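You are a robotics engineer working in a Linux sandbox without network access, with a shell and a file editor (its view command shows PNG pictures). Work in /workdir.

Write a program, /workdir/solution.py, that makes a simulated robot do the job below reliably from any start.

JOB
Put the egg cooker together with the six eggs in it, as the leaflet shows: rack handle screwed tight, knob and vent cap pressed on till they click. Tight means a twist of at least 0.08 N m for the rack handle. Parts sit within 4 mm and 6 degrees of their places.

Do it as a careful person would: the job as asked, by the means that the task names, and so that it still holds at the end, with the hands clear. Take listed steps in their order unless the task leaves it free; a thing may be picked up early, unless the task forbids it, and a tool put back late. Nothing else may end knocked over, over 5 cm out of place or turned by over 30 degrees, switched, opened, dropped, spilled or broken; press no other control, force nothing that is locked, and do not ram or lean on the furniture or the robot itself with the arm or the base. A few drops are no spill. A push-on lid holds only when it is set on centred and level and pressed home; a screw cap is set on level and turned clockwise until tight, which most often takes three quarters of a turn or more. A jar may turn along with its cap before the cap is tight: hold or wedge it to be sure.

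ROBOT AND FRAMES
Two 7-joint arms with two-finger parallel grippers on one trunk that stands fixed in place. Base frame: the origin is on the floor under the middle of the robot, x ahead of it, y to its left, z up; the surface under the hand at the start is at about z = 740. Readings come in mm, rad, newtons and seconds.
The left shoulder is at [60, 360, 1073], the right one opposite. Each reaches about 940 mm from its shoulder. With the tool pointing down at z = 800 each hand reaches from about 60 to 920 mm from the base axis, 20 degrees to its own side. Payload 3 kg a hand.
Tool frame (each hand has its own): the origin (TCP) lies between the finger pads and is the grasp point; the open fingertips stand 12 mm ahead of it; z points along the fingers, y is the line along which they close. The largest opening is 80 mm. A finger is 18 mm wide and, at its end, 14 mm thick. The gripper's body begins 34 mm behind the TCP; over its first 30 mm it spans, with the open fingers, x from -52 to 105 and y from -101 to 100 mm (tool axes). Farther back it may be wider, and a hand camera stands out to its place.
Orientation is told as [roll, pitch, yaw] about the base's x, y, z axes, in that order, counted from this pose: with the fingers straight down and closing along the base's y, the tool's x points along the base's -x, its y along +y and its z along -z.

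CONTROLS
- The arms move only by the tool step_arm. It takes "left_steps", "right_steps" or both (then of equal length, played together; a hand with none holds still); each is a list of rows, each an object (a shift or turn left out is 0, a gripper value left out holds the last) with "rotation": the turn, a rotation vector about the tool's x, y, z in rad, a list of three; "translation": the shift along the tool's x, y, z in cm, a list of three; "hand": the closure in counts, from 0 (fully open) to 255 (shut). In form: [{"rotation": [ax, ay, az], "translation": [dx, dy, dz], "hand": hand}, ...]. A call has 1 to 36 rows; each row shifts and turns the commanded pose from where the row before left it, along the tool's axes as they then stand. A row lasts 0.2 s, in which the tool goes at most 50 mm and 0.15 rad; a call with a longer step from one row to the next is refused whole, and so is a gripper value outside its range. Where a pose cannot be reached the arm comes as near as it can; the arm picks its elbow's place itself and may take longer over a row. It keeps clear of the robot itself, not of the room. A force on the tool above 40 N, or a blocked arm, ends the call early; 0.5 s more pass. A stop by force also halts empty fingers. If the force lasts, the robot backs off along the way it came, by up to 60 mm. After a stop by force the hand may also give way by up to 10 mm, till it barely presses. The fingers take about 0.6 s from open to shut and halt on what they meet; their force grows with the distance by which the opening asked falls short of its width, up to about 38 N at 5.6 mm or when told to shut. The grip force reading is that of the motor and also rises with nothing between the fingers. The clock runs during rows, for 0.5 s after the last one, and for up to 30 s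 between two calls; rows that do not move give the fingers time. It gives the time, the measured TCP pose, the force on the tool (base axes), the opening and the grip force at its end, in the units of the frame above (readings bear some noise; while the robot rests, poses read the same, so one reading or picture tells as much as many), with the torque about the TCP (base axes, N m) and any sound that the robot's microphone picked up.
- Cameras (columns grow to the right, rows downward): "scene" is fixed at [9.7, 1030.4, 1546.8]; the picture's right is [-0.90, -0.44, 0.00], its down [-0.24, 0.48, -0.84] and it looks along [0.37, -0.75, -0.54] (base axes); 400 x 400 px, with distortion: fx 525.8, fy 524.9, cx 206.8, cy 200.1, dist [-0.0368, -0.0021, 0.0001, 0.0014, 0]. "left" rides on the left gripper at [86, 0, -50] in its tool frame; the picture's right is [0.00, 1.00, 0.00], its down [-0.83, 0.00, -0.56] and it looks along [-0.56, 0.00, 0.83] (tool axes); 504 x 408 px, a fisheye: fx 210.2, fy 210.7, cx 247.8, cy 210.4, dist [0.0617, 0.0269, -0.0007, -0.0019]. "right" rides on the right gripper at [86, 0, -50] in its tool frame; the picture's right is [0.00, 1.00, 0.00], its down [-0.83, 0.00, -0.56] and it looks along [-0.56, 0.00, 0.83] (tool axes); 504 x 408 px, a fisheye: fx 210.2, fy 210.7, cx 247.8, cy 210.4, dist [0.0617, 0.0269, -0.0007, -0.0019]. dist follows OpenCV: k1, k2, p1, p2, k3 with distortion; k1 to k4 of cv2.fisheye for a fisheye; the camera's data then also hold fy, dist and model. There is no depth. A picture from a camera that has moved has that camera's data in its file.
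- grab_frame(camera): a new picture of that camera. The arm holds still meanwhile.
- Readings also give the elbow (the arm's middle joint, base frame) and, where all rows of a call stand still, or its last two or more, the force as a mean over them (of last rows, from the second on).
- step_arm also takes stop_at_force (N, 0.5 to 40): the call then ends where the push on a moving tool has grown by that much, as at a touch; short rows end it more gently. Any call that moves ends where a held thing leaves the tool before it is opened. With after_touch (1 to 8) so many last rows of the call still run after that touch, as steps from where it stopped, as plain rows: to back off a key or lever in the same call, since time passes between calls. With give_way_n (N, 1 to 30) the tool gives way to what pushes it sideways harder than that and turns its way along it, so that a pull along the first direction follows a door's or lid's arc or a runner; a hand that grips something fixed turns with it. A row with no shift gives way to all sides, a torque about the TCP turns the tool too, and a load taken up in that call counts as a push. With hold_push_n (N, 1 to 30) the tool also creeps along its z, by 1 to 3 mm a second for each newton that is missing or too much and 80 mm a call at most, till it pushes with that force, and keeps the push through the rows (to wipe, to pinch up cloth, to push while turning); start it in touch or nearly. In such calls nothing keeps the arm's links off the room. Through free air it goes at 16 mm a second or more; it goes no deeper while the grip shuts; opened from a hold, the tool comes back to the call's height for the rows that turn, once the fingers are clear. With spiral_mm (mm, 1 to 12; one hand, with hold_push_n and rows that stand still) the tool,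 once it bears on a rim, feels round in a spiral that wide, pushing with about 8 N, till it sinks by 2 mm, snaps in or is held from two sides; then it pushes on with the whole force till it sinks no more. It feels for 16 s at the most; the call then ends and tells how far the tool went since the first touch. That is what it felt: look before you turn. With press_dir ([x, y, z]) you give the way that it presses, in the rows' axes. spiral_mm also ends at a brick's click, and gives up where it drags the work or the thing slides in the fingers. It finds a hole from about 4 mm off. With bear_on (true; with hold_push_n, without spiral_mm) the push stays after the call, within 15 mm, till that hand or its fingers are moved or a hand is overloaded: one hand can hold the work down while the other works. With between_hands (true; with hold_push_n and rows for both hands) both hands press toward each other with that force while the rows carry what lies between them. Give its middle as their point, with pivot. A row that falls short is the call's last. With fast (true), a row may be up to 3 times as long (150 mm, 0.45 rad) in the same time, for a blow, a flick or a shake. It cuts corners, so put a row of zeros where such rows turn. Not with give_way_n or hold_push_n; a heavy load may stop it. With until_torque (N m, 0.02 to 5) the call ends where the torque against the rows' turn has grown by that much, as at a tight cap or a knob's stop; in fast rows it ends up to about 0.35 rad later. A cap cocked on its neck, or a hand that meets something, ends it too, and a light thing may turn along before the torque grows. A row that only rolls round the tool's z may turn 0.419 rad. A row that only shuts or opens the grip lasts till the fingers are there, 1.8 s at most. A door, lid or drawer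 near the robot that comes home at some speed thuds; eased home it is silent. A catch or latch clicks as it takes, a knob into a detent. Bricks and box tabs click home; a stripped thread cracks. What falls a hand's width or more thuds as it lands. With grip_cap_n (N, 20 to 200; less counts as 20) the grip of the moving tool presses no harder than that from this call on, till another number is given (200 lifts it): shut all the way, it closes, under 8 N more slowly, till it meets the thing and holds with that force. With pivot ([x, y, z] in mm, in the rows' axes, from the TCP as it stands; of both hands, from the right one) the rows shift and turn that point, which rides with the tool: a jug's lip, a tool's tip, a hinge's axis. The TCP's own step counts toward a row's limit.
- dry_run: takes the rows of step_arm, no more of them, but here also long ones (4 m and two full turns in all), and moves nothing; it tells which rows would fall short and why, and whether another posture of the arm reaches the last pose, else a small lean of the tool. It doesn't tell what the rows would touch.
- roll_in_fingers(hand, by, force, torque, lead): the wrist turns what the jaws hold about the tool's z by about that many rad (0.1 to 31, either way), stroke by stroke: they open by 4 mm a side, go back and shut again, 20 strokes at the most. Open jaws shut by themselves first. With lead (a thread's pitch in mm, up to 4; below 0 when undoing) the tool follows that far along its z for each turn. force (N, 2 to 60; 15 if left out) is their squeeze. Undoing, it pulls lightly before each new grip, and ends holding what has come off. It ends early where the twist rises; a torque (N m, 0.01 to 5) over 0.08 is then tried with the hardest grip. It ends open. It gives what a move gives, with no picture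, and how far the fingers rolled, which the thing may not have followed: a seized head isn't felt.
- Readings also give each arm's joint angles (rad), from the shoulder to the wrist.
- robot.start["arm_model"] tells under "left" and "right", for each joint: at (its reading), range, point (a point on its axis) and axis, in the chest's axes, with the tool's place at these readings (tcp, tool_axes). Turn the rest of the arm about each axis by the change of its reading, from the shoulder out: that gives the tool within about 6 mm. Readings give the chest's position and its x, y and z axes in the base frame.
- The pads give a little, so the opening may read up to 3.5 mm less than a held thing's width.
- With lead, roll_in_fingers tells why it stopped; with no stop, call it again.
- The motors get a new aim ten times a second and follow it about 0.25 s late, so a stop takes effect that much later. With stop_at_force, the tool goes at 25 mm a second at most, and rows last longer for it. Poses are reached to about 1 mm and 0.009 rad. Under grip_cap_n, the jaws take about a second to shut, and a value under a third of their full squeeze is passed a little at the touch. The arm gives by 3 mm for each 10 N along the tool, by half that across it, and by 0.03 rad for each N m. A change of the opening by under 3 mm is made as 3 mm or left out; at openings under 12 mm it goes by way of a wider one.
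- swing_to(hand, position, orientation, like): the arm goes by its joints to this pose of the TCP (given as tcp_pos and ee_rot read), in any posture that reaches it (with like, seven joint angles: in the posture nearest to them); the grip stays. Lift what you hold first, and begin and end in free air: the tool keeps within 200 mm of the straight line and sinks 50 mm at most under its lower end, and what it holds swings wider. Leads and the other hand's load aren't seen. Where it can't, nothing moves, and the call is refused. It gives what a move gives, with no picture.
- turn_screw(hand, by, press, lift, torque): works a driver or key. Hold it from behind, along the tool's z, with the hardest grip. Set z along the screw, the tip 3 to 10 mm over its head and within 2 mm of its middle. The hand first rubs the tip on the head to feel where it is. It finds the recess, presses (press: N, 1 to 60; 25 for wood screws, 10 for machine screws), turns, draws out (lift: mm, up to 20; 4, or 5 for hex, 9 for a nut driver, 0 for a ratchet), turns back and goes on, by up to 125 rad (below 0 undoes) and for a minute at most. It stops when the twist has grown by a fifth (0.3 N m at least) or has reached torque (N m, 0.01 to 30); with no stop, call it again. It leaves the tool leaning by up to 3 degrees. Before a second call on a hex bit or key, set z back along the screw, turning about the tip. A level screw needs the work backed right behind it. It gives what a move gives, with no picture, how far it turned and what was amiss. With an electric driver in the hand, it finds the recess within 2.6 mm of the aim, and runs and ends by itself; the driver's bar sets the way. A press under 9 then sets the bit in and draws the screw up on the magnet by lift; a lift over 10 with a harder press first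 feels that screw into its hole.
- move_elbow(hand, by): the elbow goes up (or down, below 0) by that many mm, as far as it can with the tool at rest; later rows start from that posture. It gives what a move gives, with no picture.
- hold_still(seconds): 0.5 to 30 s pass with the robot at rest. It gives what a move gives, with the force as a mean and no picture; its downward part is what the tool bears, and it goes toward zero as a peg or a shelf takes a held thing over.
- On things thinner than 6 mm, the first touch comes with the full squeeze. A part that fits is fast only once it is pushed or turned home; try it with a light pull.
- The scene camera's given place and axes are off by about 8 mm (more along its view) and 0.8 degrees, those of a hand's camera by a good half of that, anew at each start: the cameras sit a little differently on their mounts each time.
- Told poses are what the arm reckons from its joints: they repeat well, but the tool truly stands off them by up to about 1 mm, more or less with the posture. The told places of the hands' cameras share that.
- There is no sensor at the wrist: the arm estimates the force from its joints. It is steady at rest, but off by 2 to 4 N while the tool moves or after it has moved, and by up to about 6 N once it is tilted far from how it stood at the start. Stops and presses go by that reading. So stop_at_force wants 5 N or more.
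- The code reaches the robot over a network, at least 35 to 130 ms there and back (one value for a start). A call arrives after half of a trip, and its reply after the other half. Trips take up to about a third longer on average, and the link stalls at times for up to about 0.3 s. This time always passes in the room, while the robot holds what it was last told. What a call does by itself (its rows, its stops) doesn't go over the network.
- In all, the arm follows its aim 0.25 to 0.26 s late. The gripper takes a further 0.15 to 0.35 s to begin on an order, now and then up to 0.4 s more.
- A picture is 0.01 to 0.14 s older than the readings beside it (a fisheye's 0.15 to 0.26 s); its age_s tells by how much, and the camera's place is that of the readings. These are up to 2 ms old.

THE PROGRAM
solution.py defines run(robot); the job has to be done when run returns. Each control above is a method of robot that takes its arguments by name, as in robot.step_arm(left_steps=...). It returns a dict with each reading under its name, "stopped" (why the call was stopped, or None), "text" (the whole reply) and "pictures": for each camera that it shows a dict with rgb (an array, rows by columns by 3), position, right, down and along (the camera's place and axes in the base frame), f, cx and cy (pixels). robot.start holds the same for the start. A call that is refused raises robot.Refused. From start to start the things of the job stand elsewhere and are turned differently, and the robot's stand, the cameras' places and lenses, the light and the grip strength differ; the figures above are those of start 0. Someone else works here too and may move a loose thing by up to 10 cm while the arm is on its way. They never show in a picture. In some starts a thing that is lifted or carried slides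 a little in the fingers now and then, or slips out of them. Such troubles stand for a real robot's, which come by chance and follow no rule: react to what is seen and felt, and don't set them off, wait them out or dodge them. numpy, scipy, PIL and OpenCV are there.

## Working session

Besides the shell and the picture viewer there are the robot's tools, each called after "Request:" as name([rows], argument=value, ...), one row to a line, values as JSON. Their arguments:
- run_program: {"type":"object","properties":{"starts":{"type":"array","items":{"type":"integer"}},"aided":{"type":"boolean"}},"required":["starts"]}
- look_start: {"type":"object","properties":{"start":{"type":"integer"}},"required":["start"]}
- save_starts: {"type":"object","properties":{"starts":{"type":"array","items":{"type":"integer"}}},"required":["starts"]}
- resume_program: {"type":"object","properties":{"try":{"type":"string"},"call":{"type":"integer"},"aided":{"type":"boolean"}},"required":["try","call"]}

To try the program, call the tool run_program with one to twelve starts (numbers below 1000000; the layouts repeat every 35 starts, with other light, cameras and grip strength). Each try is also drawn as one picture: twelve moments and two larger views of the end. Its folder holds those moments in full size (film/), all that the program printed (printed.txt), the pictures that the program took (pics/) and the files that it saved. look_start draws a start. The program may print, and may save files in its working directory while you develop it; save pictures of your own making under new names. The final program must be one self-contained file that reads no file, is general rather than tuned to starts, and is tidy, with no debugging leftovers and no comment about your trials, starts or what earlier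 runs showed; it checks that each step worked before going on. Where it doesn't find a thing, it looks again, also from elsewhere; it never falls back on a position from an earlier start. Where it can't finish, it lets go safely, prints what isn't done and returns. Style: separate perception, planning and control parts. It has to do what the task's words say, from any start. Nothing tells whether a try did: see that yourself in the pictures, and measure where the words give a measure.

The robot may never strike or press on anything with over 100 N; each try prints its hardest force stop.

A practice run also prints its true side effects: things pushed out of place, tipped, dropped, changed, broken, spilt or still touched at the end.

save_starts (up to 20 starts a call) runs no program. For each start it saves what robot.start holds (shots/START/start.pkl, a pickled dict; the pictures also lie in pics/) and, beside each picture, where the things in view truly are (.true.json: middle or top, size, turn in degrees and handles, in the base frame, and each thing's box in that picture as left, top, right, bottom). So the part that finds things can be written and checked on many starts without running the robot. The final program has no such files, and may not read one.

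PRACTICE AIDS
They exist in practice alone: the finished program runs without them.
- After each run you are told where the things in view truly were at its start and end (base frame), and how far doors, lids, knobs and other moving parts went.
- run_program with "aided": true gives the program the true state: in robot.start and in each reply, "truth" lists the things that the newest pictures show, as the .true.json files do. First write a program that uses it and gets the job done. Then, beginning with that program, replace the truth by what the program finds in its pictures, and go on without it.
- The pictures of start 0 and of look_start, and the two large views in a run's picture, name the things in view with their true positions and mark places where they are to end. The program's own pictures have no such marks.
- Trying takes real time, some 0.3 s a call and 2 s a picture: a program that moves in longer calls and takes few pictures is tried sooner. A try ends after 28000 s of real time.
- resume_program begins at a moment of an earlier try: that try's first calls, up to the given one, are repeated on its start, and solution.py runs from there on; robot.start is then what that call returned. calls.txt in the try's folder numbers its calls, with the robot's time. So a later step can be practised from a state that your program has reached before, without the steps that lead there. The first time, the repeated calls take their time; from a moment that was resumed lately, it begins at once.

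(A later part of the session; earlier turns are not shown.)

```bash
cd /workdir && sed -n 62,80p runs/030_start184/log.txt | cut -c1-260; python3 dev/final.py /tmp/clean.py; cat src/h_job.py | grep -v '#DEV'
```

```text
#45 step l 21  t122.7 [518.1, 79.1, 815.8] [-0.1, -9.8, -20.2] F [0.0, 1.2, 1.5] w 27.2 g 26.9  
#46 shot 14 left 
>   held timer knob [0.93 0.83 0.76] [ 1.3 -0.3 -0.5] [ 0.1  0.2 -0. ]
>   locate base 0.62 [-0.3  0.1  0.7] [0. 0. 0.]
#47 step l 3  t124.1 [518.9, 78.2, 804.0] [0.0, -10.9, -20.2] F [-1.3, 0.7, 1.7] w 27.2 g 27.0  
#48 step l 16 {'stop_at_force': 5} t127.2 [518.8, 78.3, 789.5] [-0.3, -10.4, -20.1] F [-1.7, 2.1, 0.7] w 27.2 g 27.2 stopped in row 12 (left hand): touch 
>   touch 1.5
#49 step l 6 {'hold_push_n': 24, 'press_dir': [0.1800133274398591, 0.0049183003636356915, 0.9836518755462033]} t129.0 [519.4, 78.2, 787.4] [-0.3, -10.9, -20.0] F [-6.3, 6.5, 24.2] w 27.2 g 26.8  [('heard', 'snap')]
>   pressed True [ 0.8  0.2 -0.6]
#50 step l 1  t130.6 [519.5, 78.4, 787.3] [-0.3, -10.9, -20.0] F [-0.7, 1.0, 0.5] w 35.2 g 0.1  
#51 step l 5  t131.6 [518.4, 78.2, 784.2] [-0.2, -10.9, -20.0] F [-0.8, 0.6, 0.9] w 35.2 g 0.1 stopped in row 3 (left hand): the force on the tool passed its limit at 40 N (the readings are from after the stop); the commanded pose is now the measured one [('st
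#52 step l 3  t132.8 [518.4, 78.6, 808.9] [-0.2, -10.9, -20.0] F [-2.2, 1.7, -1.2] w 35.2 g 0.1  [('stops so far', '1, the hardest at 40 N')]
#53 shot 15 left 
>   locate timer knob 0.86 [-1.1  0.2  1.7] [ 0.8  2.  -0. ]
> SEATED timer knob True [-0.2  0.4  1.1] 1.9 q3 -0.049
> plan water beaker seat left 27.8 [(18.0, array([ 598., -107.,  796.]), 0, -70), (18.0, array([516.,  -0., 811.]), 0, -30)]
#54 step l 13  t136.9 [598.4, -107.2, 827.8] [-0.2, -0.1, -69.9] F [-1.9, 0.1, 0.3] w 45.2 g 0.1  [('stops so far', '1, the hardest at 40 N')]
#55 shot 16 left 
>   locate water beaker 0.62 [-0.5 -1.1 -0.3] [ 0.  0. -0.]
unused shows_to 158 {'eye'}
once ['run']
never read set()
2548 lines 130714 bytes


# =============================================================================
# The job
# =============================================================================

# Where the left hand's camera surveys the table from: x, y, height, yaw and pitch in degrees.
SURVEY = [(360, 340, 340, 0, 15), (660, 340, 385, -70, 15), (630, 120, 385, -10, 8),
          (520, 230, 385, -150, 10), (360, 70, 340, 40, 15)]
TIGHT = 0.15  # N m, for the rack handle
MOST_LEAN = math.radians(4.2)  # of an egg in its hole


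class Load:
    """A part between the fingers."""

    def __init__(self, part, pick, hand, opening):
        self.part, self.grip, self.opening, self.origin = part, pick.grip, opening, part.pose
        self.in_hand = hand.inverse() @ part.pose
        self.in_hand.p[1] -= self.in_hand.to_world(UP * self.grip.heights[0])[1]


class Job:
    def __init__(self, robot):
        self.arms = [Arm(robot, "left"), Arm(robot, "right")]
        self.scene = Scene()
        self.seats = leaflet_steps()
        self.strategy = Strategy(self.scene, self.seats)
        self.load = None
        self.doubts = []
        self.straightened = []
        self.survey_shifts = itertools.cycle((0, 40, 20))

    def misgive(self, place, message, lost=None):
        """A picture that belies what is known is a trouble, unless a look after the same doubt has borne that out."""
        if not any(said == message and np.linalg.norm(place - where) < 6 for said, where in self.doubts):
            self.doubts.append((message, place))
            if lost:
                self.forget(lost)
            raise Trouble(message)

    def forget(self, part):
        """Takes it that the part has to be found anew."""
        self.scene.parts.remove(part)
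        for seat in self.seats:
            if seat.part is part:
                seat.part, seat.done = None, False

    # -- getting about

    def travel(self, pose, opening=None):
        """Takes the working hand, with what it holds, over everything to the pose."""
        arm, load = self.arm, self.load
        hand = np.concatenate([hand_skin(arm.opening), hand_skin(opening or arm.opening), WRIST_SKIN])
        terrain = Terrain(self.scene.others(load and load.part))
        if load:
            skin = load.in_hand.to_world(load.part.shape.skin)
            arm.hop(LowRoute(arm.kinematics, arm.pose, pose, hand, skin, terrain, self.scene.table).poses(), pose, 30)
        else:
            arm.hop(high_route(arm.kinematics, arm.pose, pose, hand, terrain), pose, 48, opening)

    def use(self, arm):
        """Makes the arm the working one; the other gets out of the way."""
        for other in sorted(self.arms, key=lambda other: other is arm):
            self.arm = other
            if other.twisted or other is not arm and other.miss(other.rest) > 20:
                self.travel(other.rest)
                if other.twisted:
                    other.swing_to_rest()

    # -- finding things

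    def overview(self):
        """Pictures of the whole table, from both hands; each time from places a little apart from the last."""
        views, shift = [], next(self.survey_shifts)
        for arm in self.arms:
            self.use(arm)
            sign = arm.kinematics.sign
            for x, y, height, yaw, pitch in SURVEY:
                place = (x - shift, sign * (y + shift), TABLE + height)
                self.travel(camera_at(place, math.radians(sign * yaw), math.radians(pitch)), 80)
                views.append(arm.look())
        return views

    def look_at(self, place, plan, preferred=None):
        """Pictures of a place from the poses that a plan gives for an arm, taken by the handier arm."""
        def merit(arm):
            effort = abs(np.linalg.norm((place - arm.kinematics.shoulder)[:2]) - 450)
            return 1000 * len(poses[arm]) + 500 * (arm is preferred) + 100 * (arm is self.arm) - effort

        poses, views = {arm: plan(arm.kinematics) for arm in self.arms}, []
        self.use(max(self.arms, key=merit))
        for pose in poses[self.arm]:
            self.travel(pose, 80)
            views.append(self.arm.look())
        return views

    def look_closer(self, place, height=270, arm=None):
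        terrain = Terrain(self.scene.parts)
        return self.look_at(place, lambda kinematics: lookouts(kinematics, terrain, place, height), arm)

    def examine(self, guess):
        """Looks at a part from all round; gives the best supported way in which it may lie, as (support, part)."""
        others = self.scene.others(guess)
        terrain = Terrain(others)
        unseen = [max(shape.height, 2 * shape.radius) for shape in self.scene.missing() if not shape.decks]
        lowest = TABLE + Terrain.CLUTTER_HEIGHT + max(unseen, default=0) + 5
        views = self.look_at(guess.middle, lambda kinematics: close_ups(kinematics, terrain, guess, lowest))
        score, part = identify(views, guess, others)
        return score, part

    def survey(self):
        """Finds all parts, and learns the cameras' mounts and where the table is free."""
        scene, views = self.scene, []
        for _ in range(2):
            views += self.overview()
            scene.calibrate(views)
            if scene.parts:
                scene.add_leaflet(views)
                hints = scene.complete(views, SURE)
                views += [view for hint in hints for view in self.look_closer(hint)]
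                if hints:
                    scene.complete(views, LIKELY)
            if not scene.missing():
                break
        if not scene.of(BASE):
            raise Trouble("the cooker's base is nowhere to be seen")
        scene.refine(views)
        cells = np.dstack(np.mgrid[:Terrain.SIZE[0]:2, :Terrain.SIZE[1]:2]) * Terrain.CELL + Terrain.CORNER
        scene.table, scene.clutter = (np.kron(mask, np.ones((2, 2), bool))
                                      for mask in map_table(views, scene.parts, cells))
        scene.felt = np.zeros_like(scene.clutter)
        self.seats[0].part, self.seats[0].done = scene.of(BASE)[0], True

    def adopt(self, part):
        """Notes a part that has been found again; it may have come to sit in its seat."""
        part.strayed = True
        self.scene.parts.append(part)
        for seat in self.seats:
            if seat.shape is part.shape and not seat.part and seat.on.part and not seat.fastens:
                if seat.holds(part) and part.pose.tilt < min(MOST_LEAN, 2.5 / part.shape.radius):
                    seat.part, seat.done, part.on = part, True, seat.on.part

    def find_missing(self, views, place, doubtful):
        """Examines the places where the pictures suggest missing parts; finds that aren't plain go to doubtful."""
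        scene = self.scene
        for shape in scene.missing():
            for guess in scene.guesses(views, shape, place)[:scene.lacks(shape) + 2]:
                examined = [part for _, part in doubtful if part.shape is shape]
                if scene.lacks(shape) and not guess.overlaps(scene.parts + examined):
                    score, part = self.examine(guess)
                    if score > shape.plain:
                        self.adopt(part)
                    else:
                        doubtful.append((score, part))
            if shape.decks and scene.lacks(shape):
                return  # the hand mustn't go low while a large part is unaccounted for

    def look_again(self, place, everywhere):
        """Brings the scene up to date round a place, and farther off if something is missing then."""
        self.arm.move(self.arm.pose.raised(max(0, TABLE + 280 - self.arm.pose.p[2])))
        if self.arm.shortfalls:
            self.arm.swing_to_rest()
        doubtful = []
        for look in (lambda: self.look_closer(place), self.overview):
            views = look()
            self.scene.review(views)
            self.find_missing(views, place, doubtful)
            if not self.scene.missing() and not everywhere:
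                break
        for score, part in best_finds(doubtful, self.scene.parts):
            if self.scene.lacks(part.shape) and score > 0.7 * part.shape.plain:
                self.adopt(part)

    def look_over_cooker(self, height, arm=None):
        top = self.scene.stack()[-1]
        views = self.look_closer(top.middle, top.middle[2] - TABLE + height, arm)
        self.scene.follow_cooker(views)
        return views

    def sits_right(self, views, seat):
        """Measures a part in its seat; tells whether it sits right, or None if it is hidden."""
        self.scene.move(seat.part, seat.shape.alike_near(seat.goal, seat.part.pose))
        seen = self.scene.locate(views, seat.part, doubt(2, 0.05), 6)
        toppled = seen and seat.shape is EGG and self.scene.lies_otherwise(views, seat.part)
        return seen and seat.holds(seat.part) and not toppled

    def inspect(self, seats, arm=None):
        """Looks at the parts in these seats; any that two looks don't find sitting right has to be set in anew."""
        for height in (210, 170):
            views = self.look_over_cooker(height, arm)
            seats = [seat for seat in seats if self.sits_right(views, seat) is False]
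            if not seats:
                return
        for seat in seats:
            self.forget(seat.part)
        raise Trouble(f"the {seats[0].shape.name} doesn't sit right")

    def inspect_loose(self, arm=None):
        """Inspects all that only lies in its seat, and that nothing covers yet."""
        top = self.scene.stack()[-1]
        self.inspect([seat for seat in self.seats if seat.part and not seat.fastens and not seat.shape.decks
                      and seat.part.on in (top, self.seats[0].part)], arm)

    # -- taking

    def reach_for(self, part, pick):
        """Brings the open fingers round the part, with a last look just before they get there."""
        arm = self.arm
        rise = part.skin[:, 2].max() - pick.hand.to_world(hand_skin(pick.grip.wide))[:, 2].min()
        self.travel(pick.hand.raised(rise + 10), pick.grip.wide)
        if not self.scene.locate([arm.look()], part, sliding(part.shape, 3, 0.3)):
            self.misgive(part.middle, f"the {part.shape.name} isn't where it was", lost=part)
        hand = part.shape.alike_near(part.pose, pick.part_pose) @ pick.grasp
        if np.linalg.norm(hand.p - pick.hand.p) > max(pick.clearance, 4) or hand.angle_to(pick.hand) > 0.3:
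            raise Shift(f"the {part.shape.name} has shifted")
        arm.move(hand.raised(rise + 6), 10)
        if not arm.feel_to(hand, 5, 8):
            self.scene.felt |= Terrain.low_cells(arm.pose.to_world(hand_skin(arm.opening)))
            self.scene.clutter |= self.scene.felt
            arm.move(arm.pose.raised(30))
            raise Trouble(f"the hand didn't get round the {part.shape.name}")

    def take(self, part, pick):
        arm, grip = self.arm, pick.grip
        self.reach_for(part, pick)
        arm.set_opening(0, grip_cap_n=grip.force)
        if abs(arm.opening - grip.width + 1) > 3.5:
            self.open_and_rise(max(grip.wide, arm.opening + 8))
            raise Trouble(f"the fingers missed the {part.shape.name}")
        self.load, part.strayed = Load(part, pick, arm.pose, arm.opening), False
        self.lift()

    def past_handle(self, hand):
        """The sideways shift with which a held egg gets past the head of the rack handle."""
        for handle in self.scene.of(HANDLE):
            away = (hand.p - handle.middle) * (1, 1, 0)
            if self.load.part.shape is EGG and handle.on and np.linalg.norm(away) < 80:
                return 10 * unit(away)
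        return np.zeros(3)

    def lift(self):
        pose = self.arm.pose
        self.check_hold(self.arm.move(pose.raised(15).shifted(self.past_handle(pose)), 5))

    def check_hold(self, in_doubt=False):
        """Makes sure that the part is still between the fingers; they shut again if it may have slid."""
        arm, load = self.arm, self.load
        if in_doubt or arm.opening < load.opening - 3:
            arm.set_opening(0)
            load.opening = arm.opening
        if arm.opening < 8:
            self.load = None
            self.forget(load.part)
            raise Trouble(f"the {load.part.shape.name} slipped out of the fingers")

    def draw_out(self, move):
        """Draws a part that the fingers can't get round along the table; it has to be found anew then."""
        arm = self.arm
        self.travel(move.pick.hand.raised(10), 0)
        arm.touch_down(move.pick.hand)
        arm.move(arm.pose.raised(-1.5))
        arm.move(arm.pose.shifted(move.place.hand.p - move.pick.hand.p), 3, stop_at_force=12)
        arm.move(arm.pose.raised(30))
        self.forget(move.part)
        raise DeadEnd(f"the {move.part.shape.name} can't be taken where it lies")

    # -- setting down

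    def carry(self, pose):
        """Takes the held part to the hand's pose, and sees how it lies in the fingers then; gives the picture."""
        arm, load = self.arm, self.load
        if np.linalg.norm((pose.p - arm.pose.p)[:2]) < 12 and pose.angle_to(arm.pose) < 0.35:
            self.check_hold(arm.move(pose, 10))
        else:
            self.travel(pose)
            self.check_hold()
        view = arm.look()
        load.part.pose = view.hand @ load.in_hand
        self.scene.locate_held(view, load.part)
        load.in_hand = view.hand.inverse() @ load.part.pose
        return view

    def locate_carrier(self, view, seat, reach):
        """Measures the part that a seat is on, starting from its proper height, so that errors don't add up."""
        part = seat.on.part
        self.scene.move(part, part.pose.raised(seat.on.level - part.pose.p[2]))
        return self.scene.locate([view], part, sliding(part.shape, 1.5, 0.5), reach)

    def aim(self, place, seat=None):
        """Holds the part just over the place, looks, and tells the hand's pose that sets it down there."""
        arm, load, part = self.arm, self.load, self.load.part
        entry = seat.entry if seat else 0
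        for _ in range(2):
            view = self.carry(place.hand.raised(entry + 18).shifted(self.past_handle(place.hand)))
            if seat and self.locate_carrier(view, seat, 5) is False:
                self.misgive(seat.goal.p, f"the {seat.on.shape.name} isn't where it was")
            goal = seat.target if seat else place.part_pose
            planned = part.shape.alike_near(goal, place.part_pose) @ place.grasp
            hand = part.shape.alike_near(goal, part.pose) @ load.in_hand.inverse()
            if np.linalg.norm(hand.p - planned.p) < max(4, place.clearance - 2) and hand.angle_to(planned) < 0.1:
                break
            planner = Planner(part, self.scene.others(part), self.scene.clutter)
            _, place = planner.best(arm.kinematics, planner.places(load.in_hand.inverse(), load.grip, goal), hand)
            if place is None:
                raise Trouble(f"the {part.shape.name} can't be set down as it lies in the fingers")
            hand = place.hand
        self.check_hold(arm.move(hand.raised(entry + 6), 10))
        return hand

    def open_and_rise(self, opening):
        self.arm.set_opening(min(opening, 80))
        self.arm.move(self.arm.pose.raised(20), 5)
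        self.arm.move(self.arm.pose.raised(25))

    def let_go(self):
        """Opens the fingers, rises and gives a picture from there."""
        load, self.load = self.load, None
        load.part.pose = self.arm.pose @ load.in_hand
        self.open_and_rise(load.grip.loose)
        return self.arm.look()

    def set_aside(self, place):
        """Sets the held part down out of the cooker."""
        part = self.load.part
        self.arm.touch_down(self.aim(place))
        self.check_hold()
        view = self.let_go()
        part.pose = part.shape.settled(part.pose, min(part.floor, Part(part.shape, place.part_pose).floor))
        if part.shape is EGG or self.scene.locate([view], part, sliding(part.shape, 3, 0.3)) is False:
            score, found = self.examine(part)
            if score < 0.8 * part.shape.plain:
                self.forget(part)
                raise Trouble(f"the {part.shape.name} didn't stay where it was set down")
            part.pose = found.pose

    def thread(self, seat, place):
        """Brings the held handle onto its stud; it isn't lifted again, as it may have caught in the thread."""
        arm = self.arm
        hand = self.aim(place, seat)
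        first = arm.touch_down(hand)
        for spiral in (4, 7):
            if arm.height_over(hand) > max(first - 3.5, seat.entry / 2):
                arm.press(8, spiral)
        self.check_hold()
        return False

    def insert(self, seat, place):
        """Brings the held part into its seat; tells whether it clicked."""
        arm = self.arm
        for attempt in range(3):
            hand = self.aim(place, seat)
            height, clicked = arm.touch_down(hand), False
            if seat.press or attempt and height > seat.entry / 2:
                on_rim = height > 3.5  # a part that is in already would drag its carrier round with a spiral
                clicked = arm.press(seat.press or 8, spiral=3 + attempt if on_rim else None)
            self.check_hold()
            if clicked or arm.height_over(hand) < seat.entry / 2:
                return clicked or seat.press > 0 and arm.press(30)
            self.lift()
        raise Trouble(f"the {seat.shape.name} doesn't go into its seat")

    def fill(self, seat, place):
        part = self.load.part
        clicked = (self.thread if seat.shape is HANDLE else self.insert)(seat, place)
        view = self.let_go()
        seen = self.scene.locate([view], part, doubt(1.5, 0.04), 0)
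        seat.part, part.on = part, seat.on.part
        if seat.shape is EGG and seen and self.leans(seat, view):
            seat.part = part.on = None
            return
        if not clicked and not (seen and seat.holds(part)):
            self.inspect([seat], self.arm)
        seat.done = clicked or not seat.fastens

    def leans(self, seat, view):
        """Measures an egg in its hole from two sides; tells whether it leans so that it is best set in anew."""
        arm, egg, rack = self.arm, seat.part, seat.on.part
        terrain = Terrain(self.scene.parts)
        sides = (view.hand.turned(about_z(angle), egg.middle) for angle in (-1.5, 1.5))
        sides = (pose.raised(max(0, terrain.lack(pose.to_world(hand_skin(80)), 9))) for pose in sides)
        sides = [pose for pose in sides if arm.kinematics.reach(pose) is not None]
        views = [view]
        if sides:
            self.travel(max(sides, key=lambda pose: np.linalg.norm(pose.to_world(CAMERA) - rack.middle)), 80)
            views.append(arm.look())
        lean = np.zeros(3)
        for view in views:
            self.locate_carrier(view, seat, 0)
            lean += self.scene.lean_across(view, egg, seat.goal)
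        if np.linalg.norm(lean) < MOST_LEAN or self.straightened.count(egg) >= 3:
            return False
        self.straightened.append(egg)
        egg.pose = seat.goal.turned(turn(lean), seat.goal.to_world(EGG.middle - UP * EGG_ROCKS))
        planner = Planner(egg, self.scene.others(egg), None)
        return planner.transfer(dict.fromkeys(self.arms, 0), seat.goal) is not None

    # -- making fast

    def over_axis(self, part, height):
        """The hand's pose with the fingers straight down on the part's axis, and the wrist in mid range."""
        return Pose(part.pose.to_world(UP * height), hand_turn(self.arm.kinematics.middle_yaw(part.pose.p)))

    def push_home(self, seat):
        """Presses a part that hasn't clicked yet from above, with shut fingers."""
        arm, part = self.arm, seat.part
        hand = self.over_axis(part, part.shape.height + 12)
        self.travel(hand.raised(10), 1)
        arm.touch_down(hand)
        clicked = arm.press(30)
        sunk = arm.height_over(self.over_axis(Part(seat.shape, seat.goal), part.shape.height + 12)) < 1.5
        arm.move(arm.pose.raised(30))
        if not clicked and not sunk:
            raise Trouble(f"the {part.shape.name} doesn't click home")

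    def screw(self, seat):
        """Turns the handle till it is tight; one that binds at once is eased and turned on anew."""
        arm, part = self.arm, seat.part
        self.scene.move(part, Pose([*part.pose.p[:2], seat.goal.p[2] + 3]))
        self.reach_for(part, Stop(self.over_axis(part, 37), part.pose, GRIPS[HANDLE], 6))
        rolled, tight = arm.roll(50, TIGHT)
        if tight and rolled < 8:
            arm.roll(-rolled - 2, 2 * TIGHT)
            rolled, tight = arm.roll(50, TIGHT)
        self.open_and_rise(GRIPS[HANDLE].wide)
        if not tight:
            self.forget(part)
            raise Trouble("the rack handle doesn't get tight")
        views = [arm.look()]
        self.scene.follow_cooker(views)
        if not self.sits_right(views, seat):
            self.misgive(seat.goal.p, "the rack handle doesn't look screwed home")

    # -- the order of work

    def step(self):
        """Does the next thing that is to be done."""
        for seat in self.seats:
            if seat.part and not seat.done:
                (self.screw if seat.shape is HANDLE else self.push_home)(seat)
                seat.done = True
                return
        move = self.strategy.next_move({arm: (arm is self.arm) - 5.0 * arm.shortfalls for arm in self.arms})
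        if move is None:
            place = self.seats[0].part.middle
            for part in self.scene.loose():
                if part.strayed:
                    self.forget(part)
                    place = part.middle
            raise DeadEnd(f"there is no way to go on with the {self.undone()[0]}", place)
        if move.seat and move.seat.shape.decks:
            self.inspect_loose(move.arm)
        self.use(move.arm)
        if move.pick.grip is None:
            self.draw_out(move)
        self.take(move.part, move.pick)
        if move.seat:
            self.fill(move.seat, move.place)
        else:
            self.set_aside(move.place)
        for arm in self.arms:
            arm.shortfalls = 0

    def undone(self):
        return [seat.shape.name for seat in self.seats if not seat.done]

    def put_back(self):
        """Frees the hand: what it still holds goes back to where it came from, or failing that straight down."""
        arm, load = self.arm, self.load
        if not load:
            return
        self.check_hold(in_doubt=True)
        origin, load.origin = load.origin, None
        if origin:
            self.set_aside(Stop(origin @ load.in_hand.inverse(), origin, load.grip, 0))
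        else:
            arm.feel_to(arm.pose.raised(TABLE - arm.pose.p[2]), 2, 5)
            self.let_go()
            self.forget(load.part)

    def work(self):
        """Goes through the steps; after a trouble it frees the hand, looks again and goes on."""
        self.survey()
        fewest, setbacks = len(self.seats), []  # the kinds of the troubles since the work last got further
        unsure = self.seats[0].part.middle if self.scene.missing() else None
        while True:
            try:
                if unsure is not None:
                    self.put_back()
                    self.look_again(unsure, everywhere=len(setbacks) % 4 == 0)
                    unsure = None
                while self.undone():
                    self.step()
                self.inspect_loose()
                return
            except Trouble as trouble:
                if len(self.undone()) < fewest:
                    fewest, setbacks = len(self.undone()), []
                setbacks.append(type(trouble))
                if len(setbacks) > 16 or setbacks.count(DeadEnd) > 5:
                    raise
                if unsure is None and not (isinstance(trouble, Shift) and setbacks.count(Shift) % 2):
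                    unsure = self.arm.pose.p if trouble.place is None else trouble.place
                if not isinstance(trouble, Shift):
                    self.strategy.shifted.clear()

    def withdraw(self):
        """Sets down what is still held and takes both hands out of the way."""
        for action in (self.put_back, self.put_back, lambda: self.use(None)):
            try:
                action()
            except Trouble as trouble:
                print(f"While withdrawing: {trouble}.")


def run(robot):
    job = Job(robot)
    try:
        job.work()
    except Trouble as trouble:
        print(f"Stopped: {trouble}. Not in place: {', '.join(dict.fromkeys(job.undone()))}.")
    job.withdraw()
```

```bash
cd /workdir && sed -n 1,440p /tmp/clean.py
```

```text
"""Assembles the egg cooker as its leaflet shows.

Order of work: beaker and timer knob, rack, rack handle, six eggs, upper tier,
four poaching cups, lid, vent cap.  Lengths are in mm, angles in rad.

The file has five parts: geometry (poses and shapes), perception (finding parts
in the hand cameras' pictures), planning (reach and clearance), control (moving
one arm) and the job itself.
"""
import copy
import itertools
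import math

import cv2
import numpy as np
from scipy import ndimage
from scipy.sparse import csgraph, csr_matrix
from scipy.spatial import cKDTree
from scipy.spatial.transform import Rotation


# =============================================================================
# Geometry
# =============================================================================

UP = np.array([0.0, 0.0, 1.0])
TABLE = 740.0


def unit(v):
    v = np.asarray(v, float)
    return v / (np.linalg.norm(v, axis=-1, keepdims=True) + 1e-12)


def turn(vector):
    """Rotation matrix of a rotation vector."""
    return cv2.Rodrigues(np.asarray(vector, float))[0]


def turn_vector(matrix):
    return Rotation.from_matrix(matrix).as_rotvec()


def about_z(angle):
    return turn(UP * angle)


def swing_between(a, b):
    """The smallest rotation that takes direction a to direction b."""
    normal = np.cross(a, b)
    size = np.linalg.norm(normal)
    if size < 1e-9:
        normal = np.cross(a, [1.0, 0.0, 0.0] if abs(a[0]) < 0.9 else [0.0, 1.0, 0.0])
    return turn(unit(normal) * math.atan2(size, np.dot(a, b)))


def wrap(angle, period=2 * math.pi):
    return (angle + period / 2) % period - period / 2


class Pose:
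    """A place and a rotation; a @ b chains two poses."""

    def __init__(self, p=(0.0, 0.0, 0.0), R=None):
        self.p = np.array(p, float)
        self.R = np.eye(3) if R is None else np.array(R, float)

    @staticmethod
    def flat(x, y, z, yaw=0.0):
        return Pose([x, y, z], about_z(yaw))

    def __matmul__(self, other):
        return Pose(self.p + self.R @ other.p, self.R @ other.R)

    def inverse(self):
        return Pose(-self.R.T @ self.p, self.R.T)

    def to_world(self, points):
        return np.asarray(points, float) @ self.R.T + self.p

    def to_local(self, points):
        return (np.asarray(points, float) - self.p) @ self.R

    def shifted(self, offset):
        return Pose(self.p + offset, self.R)

    def raised(self, height):
        return self.shifted(UP * height)

    def turned(self, matrix, pivot):
        return Pose(pivot + matrix @ (self.p - pivot), matrix @ self.R)

    def angle_to(self, other):
        return np.linalg.norm(turn_vector(other.R @ self.R.T))

    @property
    def axis(self):
        return self.R[:, 2]

    @property
    def tilt(self):
        return math.acos(np.clip(self.R[2, 2], -1, 1))

    @property
    def yaw(self):
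        return math.atan2(self.R[1, 0] - self.R[0, 1], self.R[0, 0] + self.R[1, 1])


# Colour cues, as weights on the logarithms of red, green and blue.  An edge's
# cue says in which way its inner side differs from its outer side.
ANY = np.zeros(3)
BRIGHT = np.array([1.0, 1.0, 1.0]) / 3
TEAL = np.array([-1.0, 0.7, 0.3])
RED = np.array([1.0, -1.0, 0.0])
PALE = np.array([-1.0, 0.0, 1.0])


class Loop:
    """A level edge with the form of a rounded rectangle or a circle."""

    def __init__(self, half, corner, z, cue, at=(0.0, 0.0), keep=None, spacing=4.0):
        hx, hy = (half, half) if np.isscalar(half) else half
        points, normals = [], []
        arc_count = max(4, round(corner * math.pi / 2 / spacing))
        for quarter, (sx, sy) in enumerate(((1, 1), (-1, 1), (-1, -1), (1, -1))):
            angles = (quarter + (np.arange(arc_count) + 0.5) / arc_count) * math.pi / 2
            out = np.stack([np.cos(angles), np.sin(angles)], 1)
            centre = np.array([sx * (hx - corner), sy * (hy - corner)])
            points.append(centre + corner * out)
            normals.append(out)
            following = centre * ((-1, 1) if quarter % 2 == 0 else (1, -1))
            count = round(np.linalg.norm(following - centre) / spacing)
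            side = np.array([-math.sin(quarter * math.pi / 2), math.cos(quarter * math.pi / 2)])
            shares = (np.arange(count)[:, None] + 0.5) / max(count, 1)
            points.append(centre + shares * (following - centre) + corner * side)
            normals.append(np.tile(side, (count, 1)))
        points, normals = np.concatenate(points) + at, np.concatenate(normals)
        if keep:
            normals, points = normals[keep(points)], points[keep(points)]
        self.points = np.column_stack([points, np.full(len(points), z)])
        self.normals = np.column_stack([normals, np.zeros(len(points))])
        self.tangents = np.cross(UP, self.normals)
        self.z, self.cue = z, cue

    def shows_to(self, eye):
        """An edge at the part's foot shows from below, any other from above."""
        return eye[2] > self.z if self.z else eye[2] < 0


class Line:
    """A straight edge that shows from any side."""

    def __init__(self, start, end, outward, cue):
        self.points = np.linspace(start, end, 5)
        self.tangents, self.normals = (np.tile(unit(v), (5, 1)) for v in (np.subtract(end, start), outward))
        self.cue = cue

    def shows_to(self, eye):
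        return True


def circle(radius, z, cue, at=(0.0, 0.0)):
    return Loop(radius, radius, z, cue, at, spacing=3.0)


class Prism:
    """An upright solid on a rounded rectangle."""

    def __init__(self, half, corner, z0, z1, at=(0.0, 0.0)):
        self.half, self.corner, self.at = np.broadcast_to(half, 2), corner, np.array(at)
        self.z0, self.z1 = z0, z1

    def distance(self, points):
        q = np.abs(points[..., :2] - self.at) - self.half + self.corner
        side = (np.hypot(np.maximum(q[..., 0], 0), np.maximum(q[..., 1], 0))
                + np.minimum(q.max(-1), 0) - self.corner)
        end = np.maximum(self.z0 - points[..., 2], points[..., 2] - self.z1)
        return np.hypot(np.maximum(side, 0), np.maximum(end, 0)) + np.minimum(np.maximum(side, end), 0)

    def surface(self, spacing):
        """Points that cover the solid's skin."""
        levels = np.linspace(self.z0, self.z1, math.ceil((self.z1 - self.z0) / spacing) + 1)
        grids = [np.linspace(-h, h, math.ceil(2 * h / spacing) + 1) for h in self.half]
        x, y = (g.ravel() for g in np.meshgrid(*grids))
        rim = (np.abs(x) == self.half[0]) | (np.abs(y) == self.half[1])
        flat = np.column_stack([x, y])
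        core = np.clip(flat, self.corner - self.half, self.half - self.corner)
        reach = np.linalg.norm(flat - core, axis=1, keepdims=True)
        flat = core + unit(flat - core) * np.minimum(reach, self.corner) + self.at
        layers = [flat if z in (self.z0, self.z1) else flat[rim] for z in levels]
        return np.concatenate([np.column_stack([f, np.full(len(f), z)]) for f, z in zip(layers, levels)])


class Lathe:
    """A solid of revolution, from (radius, height) pairs that go upward."""

    def __init__(self, profile, cue=None, at=(0.0, 0.0)):
        self.profile = np.array([(0, profile[0][1]), *profile, (0, profile[-1][1])], float)
        self.cue, self.at = cue, np.array([*at, 0.0])
        self.steps = np.diff(self.profile, axis=0)
        self.faces = unit(self.steps[:, ::-1] * (1, -1))
        self.z0, self.z1 = self.profile[0, 1], self.profile[-1, 1]

    def radius_at(self, z):
        return np.interp(z, self.profile[1:-1, 1], self.profile[1:-1, 0], left=0, right=0)

    def distance(self, points):
        r = np.hypot(points[..., 0] - self.at[0], points[..., 1] - self.at[1])
        z = points[..., 2]
        nearest = np.full(r.shape, np.inf)
        for (r0, z0), (dr, dz) in zip(self.profile, self.steps):
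            share = np.clip(((r - r0) * dr + (z - z0) * dz) / (dr * dr + dz * dz), 0, 1)
            nearest = np.minimum(nearest, (r - r0 - share * dr) ** 2 + (z - z0 - share * dz) ** 2)
        return np.sqrt(nearest) * np.where(r < self.radius_at(z), -1, 1)

    def _along_profile(self, spacing):
        """Points on the profile and the profile's normals there."""
        counts = np.maximum(1, np.round(np.linalg.norm(self.steps, axis=1) / spacing)).astype(int)
        index = np.repeat(np.arange(len(counts)), counts)
        shares = np.concatenate([(np.arange(n) + 0.5) / n for n in counts])
        return self.profile[index] + shares[:, None] * self.steps[index], self.faces[index]

    def surface(self, spacing):
        rings = np.concatenate([self._along_profile(spacing)[0], self.profile])
        angles = [np.linspace(0, 2 * math.pi, math.ceil(2 * math.pi * r / spacing) + 1, endpoint=False)
                  for r, _ in rings]
        return self.at + np.concatenate([np.column_stack([r * np.cos(a), r * np.sin(a), np.full(len(a), z)])
                                         for (r, z), a in zip(rings, angles)])

    def outline(self, eye):
        """Points of the outline as seen from eye, with their outward normals."""
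        eye = eye - self.at
        reach, bearing = math.hypot(eye[0], eye[1]) + 1e-6, math.atan2(eye[1], eye[0])
        rz, normal = self._along_profile(2.5)
        cosine = (rz[:, 0] - normal[:, 1] * (eye[2] - rz[:, 1]) / np.maximum(normal[:, 0], 1e-6)) / reach
        seen = np.abs(cosine) < 0.98
        angles = bearing + np.concatenate([np.arccos(cosine[seen]), -np.arccos(cosine[seen])])
        rz, normal = np.tile(rz[seen], (2, 1)), np.tile(normal[seen], (2, 1))

        def revolve(pairs, angles):
            return np.column_stack([pairs[:, 0] * np.cos(angles), pairs[:, 0] * np.sin(angles), pairs[:, 1]])

        points, normals = [revolve(rz, angles)], [revolve(normal, angles)]
        for (r, z), below, above in zip(self.profile[1:-1], self.faces[:-1], self.faces[1:]):
            if below[0] * above[1] - below[1] * above[0] <= 0:
                continue
            angles = bearing + np.linspace(0, 2 * math.pi, max(12, round(2.5 * r)), endpoint=False)
            facing = [n[0] * (reach * np.cos(angles - bearing) - r) + n[1] * (eye[2] - z) for n in (below, above)]
            edge = facing[0] * facing[1] < 0
            blend = np.abs(facing[1][edge, None]) * below + np.abs(facing[0][edge, None]) * above
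            points.append(revolve(np.tile((r, z), (edge.sum(), 1)), angles[edge]))
            normals.append(revolve(unit(blend), angles[edge]))
        return np.concatenate(points) + self.at, np.concatenate(normals)


class Shape:
    """A part's solids, visible edges and colour; the origin is the middle of its foot."""

    def __init__(self, name, solids, loops=(), tint=(0, 0, 0), plain=0.5, symmetry=0, tilts=(0,), fallen=(),
                 decks=(), bulk=(), hollow=False):
        self.name, self.solids, self.loops = name, solids, loops
        self.tint = np.array(tint)  # its colour against the table top's, as View.tints counts it
        self.plain = plain  # the support, in close pictures, from which its pose is beyond doubt
        self.symmetry = symmetry  # smallest turn that leaves it alike; 0 for a round part
        self.tilts = np.radians(tilts)  # tilts of its axis at which it usually rests on the table
        self.all_tilts = np.radians([*tilts, *fallen])  # and those that it may take after a fall
        self.decks = decks  # heights at which other parts may come to lie on it
        self.hollow = hollow  # it fits over solid parts that sit in the cooker
        self.skin = np.concatenate([s.surface(6.0) for s in solids])
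        self.fine_skin = np.concatenate([s.surface(1.0) for s in (*solids, *bulk)]).astype(np.float32)
        self.height = max(s.z1 for s in solids)
        self.middle = UP * self.height / 2
        self.radius = np.hypot(self.skin[:, 0], self.skin[:, 1]).max()
        self.reach = np.linalg.norm(self.skin - self.middle, axis=1).max()

    def distance(self, points):
        return np.min([s.distance(points) for s in self.solids], axis=0)

    def barred_by(self, parts):
        """Those of the parts in whose place it can't be."""
        return [part for part in parts if not (self.hollow and part.on) or part.shape.hollow]

    def resting(self, tilt):
        """Its pose at that tilt, counted from the point of the table under its middle."""
        R = turn([0, tilt, 0])
        return Pose(-R @ self.middle - UP * ((self.skin - self.middle) @ R[2]).min(), R)

    def settled(self, pose, floor=TABLE):
        """The pose in which it comes to rest on a floor when it is let go at a pose."""
        tilt = min(self.all_tilts, key=lambda tilt: abs(tilt - pose.tilt))
        axis = about_z(math.atan2(pose.axis[1], pose.axis[0])) @ turn([0, tilt, 0]) @ UP
        pose = pose.turned(swing_between(pose.axis, axis), pose.to_world(self.middle))
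        return pose.raised(floor - pose.to_world(self.skin)[:, 2].min())

    def alike_near(self, goal, pose):
        """The goal, turned about its axis as near to the pose as leaves the shape looking the same."""
        yaw = (goal.inverse() @ pose).yaw
        return goal @ Pose(R=about_z(yaw - wrap(yaw, self.symmetry) if self.symmetry else yaw))

    def edges(self, eye):
        """Edge points, their tangents, outward normals and cues, as seen from eye."""
        parts = [(loop.points, loop.tangents, loop.normals, loop.cue) for loop in self.loops if loop.shows_to(eye)]
        for solid in self.solids:
            if isinstance(solid, Lathe) and solid.cue is not None:
                points, normals = solid.outline(eye)
                parts.append((points, unit(np.cross(normals, eye - points)), normals, solid.cue))
        if not parts:
            return (np.zeros((0, 3)),) * 4
        cues = np.concatenate([np.tile(part[3], (len(part[0]), 1)) for part in parts])
        return (*(np.concatenate([part[i] for part in parts]) for i in range(3)), cues)


class Part:
    """A shape at a pose in the base frame."""

    def __init__(self, shape, pose):
        self.shape, self.pose = shape, pose
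        self.on = None  # the part that carries it, once it is in its seat
        self.strayed = False  # it was lost, and hasn't been taken since it was found again

    @property
    def middle(self):
        return self.pose.to_world(self.shape.middle)

    @property
    def skin(self):
        return self.pose.to_world(self.shape.skin)

    @property
    def floor(self):
        """The height of its lowest point."""
        return self.skin[:, 2].min()

    def upended(self):
        """The same part, end for end."""
        return Part(self.shape, self.pose @ Pose(2 * self.shape.middle, turn([math.pi, 0, 0])))

    def overlaps(self, others):
        return any(a.distance(b.middle[None])[0] < 1
                   for other in self.shape.barred_by(others) for a, b in ((other, self), (self, other)))

    def distance(self, points):
        """Distance of points from the part; only a lower bound for far points."""
        result = np.linalg.norm(points - self.middle, axis=-1) - self.shape.reach
        near = result < 30
        if near.any():
            result[near] = self.shape.distance(self.pose.to_local(points[near]))
        return result

# -----------------------------------------------------------------------------
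# The cooker's parts and the hand.  A part's y axis runs along its long side;
# the base's control panel lies on its -x side.
# -----------------------------------------------------------------------------

WELL, SHAFT = (-114.0, -40.0), (-111.0, 38.0)
EGG_HOLES = [(x, y) for y in (0, -60, 60) for x in (35, -35)]
EGG_ROCKS = 7.5  # an egg in its hole rocks about a point this far under its middle
EGG_TAPER = 0.04  # by which share an egg is wider toward its foot, and narrower toward its tip
CUP_HOLES = [(x, y) for x in (32.7, -32.7) for y in (-50, 50)]


def lip(z0, z1):
    """The low wall round the top of the base and of the tier."""
    return ([Prism((2, 82), 1, z0, z1, (x, 0)) for x in (-69, 69)]
            + [Prism((55, 2), 1, z0, z1, (0, y)) for y in (-96, 96)]
            + [Prism(3, 3, z0, z1, (x, y)) for x in (-63, 63) for y in (-90, 90)])


def egg_profile():
    angles = np.linspace(0.15, math.pi - 0.15, 15)
    return list(zip(21.3 * np.sin(angles) * (1 + EGG_TAPER * np.cos(angles)), 28 - 28.05 * np.cos(angles)))


BASE = Shape(
    "base",
    [Prism((77, 104), 31, 0, 40.5), Prism((40, 74.5), 12.5, 0, 28, (-102.3, 0)), *lip(40, 56),
     Prism((5, 75), 1, 40, 47.5, (-72, 0)), Lathe([(2.8, 28), (2.8, 39)], -BRIGHT, SHAFT)],
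    [Loop((66.6, 93.5), 20, 56, -BRIGHT), Loop((66.6, 93.5), 20, 40.7, BRIGHT),
     Loop((76.6, 103.4), 31, 47.6, BRIGHT + PALE / 2, keep=lambda p: p[:, 0] > -60),
     Loop((40, 74.1), 12.5, 28, BRIGHT + PALE / 2, (-101.6, 0), keep=lambda p: p[:, 0] < -84),
     circle(16.5, 28, -BRIGHT, WELL)],
    tint=(-0.15, 0.29, 0.3), symmetry=2 * math.pi, decks=(14, 28, 40))
RACK = Shape(
    "rack",
    [Prism((65, 92), 18, 0, 15), Lathe([(7.8, 19), (7.8, 41)], -BRIGHT), Lathe([(3, 41), (3, 51)], -TEAL)],
    [Loop((64.7, 91.5), 18, 19.6, TEAL + BRIGHT), *(circle(18.5, 19.6, -BRIGHT, at) for at in EGG_HOLES),
     *(circle(16, 15, -TEAL, at) for at in EGG_HOLES)],
    tint=(-0.67, 0.29, -0.15), symmetry=math.pi, decks=(5, 12, 19), bulk=[Prism((65, 92), 18, 0, 19)])
TIER = Shape(
    "upper tier",
    [Prism((75, 102), 28, 0, 88), *lip(88, 96), Lathe([(7.8, 88), (7.8, 118)], -BRIGHT)],
    [Loop((66.5, 93.4), 20, 96.4, -BRIGHT), Loop((74.7, 101.6), 28, 88.4, BRIGHT),
     *(circle(24.9, 88.5, -BRIGHT, at) for at in CUP_HOLES)],
    tint=(-0.14, 0.2, 0.15), symmetry=math.pi, decks=(74, 88), hollow=True)
LID = Shape(
    "lid",
    [Prism((75, 102), 28, 0, 20), Prism((69, 96), 22, 20, 34), Prism((61.5, 88.7), 14.5, 34, 46),
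     Lathe([(15.8, 46.4), (12.8, 50), (11.8, 50.5), (11.8, 70.3), (5.8, 70.3), (5.8, 77)], -BRIGHT)],
    [Loop((61.1, 88.1), 14.5, 47.2, BRIGHT), Loop((74.6, 101.5), 28, 18, PALE / 2 + TEAL / 2)],
    tint=(-0.2, 0.27, 0.05), plain=0.4, symmetry=math.pi, decks=(46,), hollow=True)
CUP = Shape("poaching cup", [Lathe([(19.3, 0), (21.5, 13.5), (27.5, 13.5), (28.3, 32)], RED)],
            [circle(25.8, 32, -BRIGHT)], tint=(0.39, -0.38, -0.6), fallen=(58.7, 87.5, 180))
KNOB = Shape("timer knob", [Lathe([(14.5, 0), (13, 18)], -BRIGHT)], [circle(3, 0, -BRIGHT)],
             tint=(-0.15, 0.19, -0.75), plain=0.55, fallen=(94.8, 180))
CAP = Shape("vent cap", [Lathe([(11.8, 0), (11.8, 12.4), (9.8, 14.7)], RED)], [circle(5.8, 0, -BRIGHT)],
            tint=(0.67, 0.13, -0.37), plain=0.6, fallen=(90, 180))
BEAKER = Shape("water beaker", [Lathe([(12.6, 0), (17, 66)], ANY)],
               [circle(14.6, 66, -BRIGHT), circle(17.2, 66, BRIGHT)],
               tint=(-0.08, 0.14, -0.3), plain=0.45, fallen=(86.2,))
EGG = Shape("egg", [Lathe(egg_profile(), ANY)], tint=(0.02, -0.04, -0.1), plain=0.62, tilts=(0, 87))
HANDLE = Shape("rack handle", [Lathe([(7.9, 0), (6.8, 26.8), (13.7, 31.6), (13.7, 41.6), (12, 44)], ANY)],
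               [circle(11.9, 44, BRIGHT)], tint=(-0.68, 0.23, -0.35), tilts=(0, 79), fallen=(180,))
LEAFLET = Shape("leaflet", [Prism((153, 210), 1, 0, 2)],
                [Loop((148.5, 210), 1, 2, BRIGHT + PALE, (-4.5, 0), keep=lambda p: p[:, 0] > 85, spacing=6)],
                tint=(-0.16, 0.23, 0.25), symmetry=2 * math.pi, tilts=(60,))

# The hand in the tool's axes.
CAMERA = np.array([86.0, 0.0, -50.0])
PALM = Prism((19, 101), 6, -60, -34)
HAND_BODY = [PALM, Prism((26, 102), 8, -106, -60), Prism((17, 18), 1, -80, -42, (-37, 0)),
             Prism((16, 18), 1, -82, -47, (89, 0)), Prism((26, 8), 1, -96, -68, (50, 0))]
# The edges of the dark pads of the fully open fingers, as the hand's camera sees them.
PADS = Shape("pads", [PALM], [Line(*np.multiply(line, (1, side, 1)), -BRIGHT) for side in (-1, 1) for line in (
    ((9, 41, 9), (9, 47, 9), (0, 0, 1)), ((9, 49, 7), (9, 49, -4), (0, 1, 0)),
    ((7, 49, -5.3), (-5, 49, -5.3), (0, 0, -1)), ((-9.5, 41, -5.3), (-9.5, 47, -5.3), (-1, 0, 0)))])


def finger_solids(opening):
    sections = (((9, 7), 7, -8, 12), ((9.5, 7), 12, -19, -8), ((10.5, 10), 16, -34, -19))
    return [Prism(half, 1, z0, z1, (0, side * (opening / 2 + out)))
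            for side in (-1, 1) for half, out, z0, z1 in sections]

# =============================================================================
# Perception
# =============================================================================

class Mount:
    """How a hand's camera truly sits, as a correction in the hand's axes."""

    def __init__(self):
```

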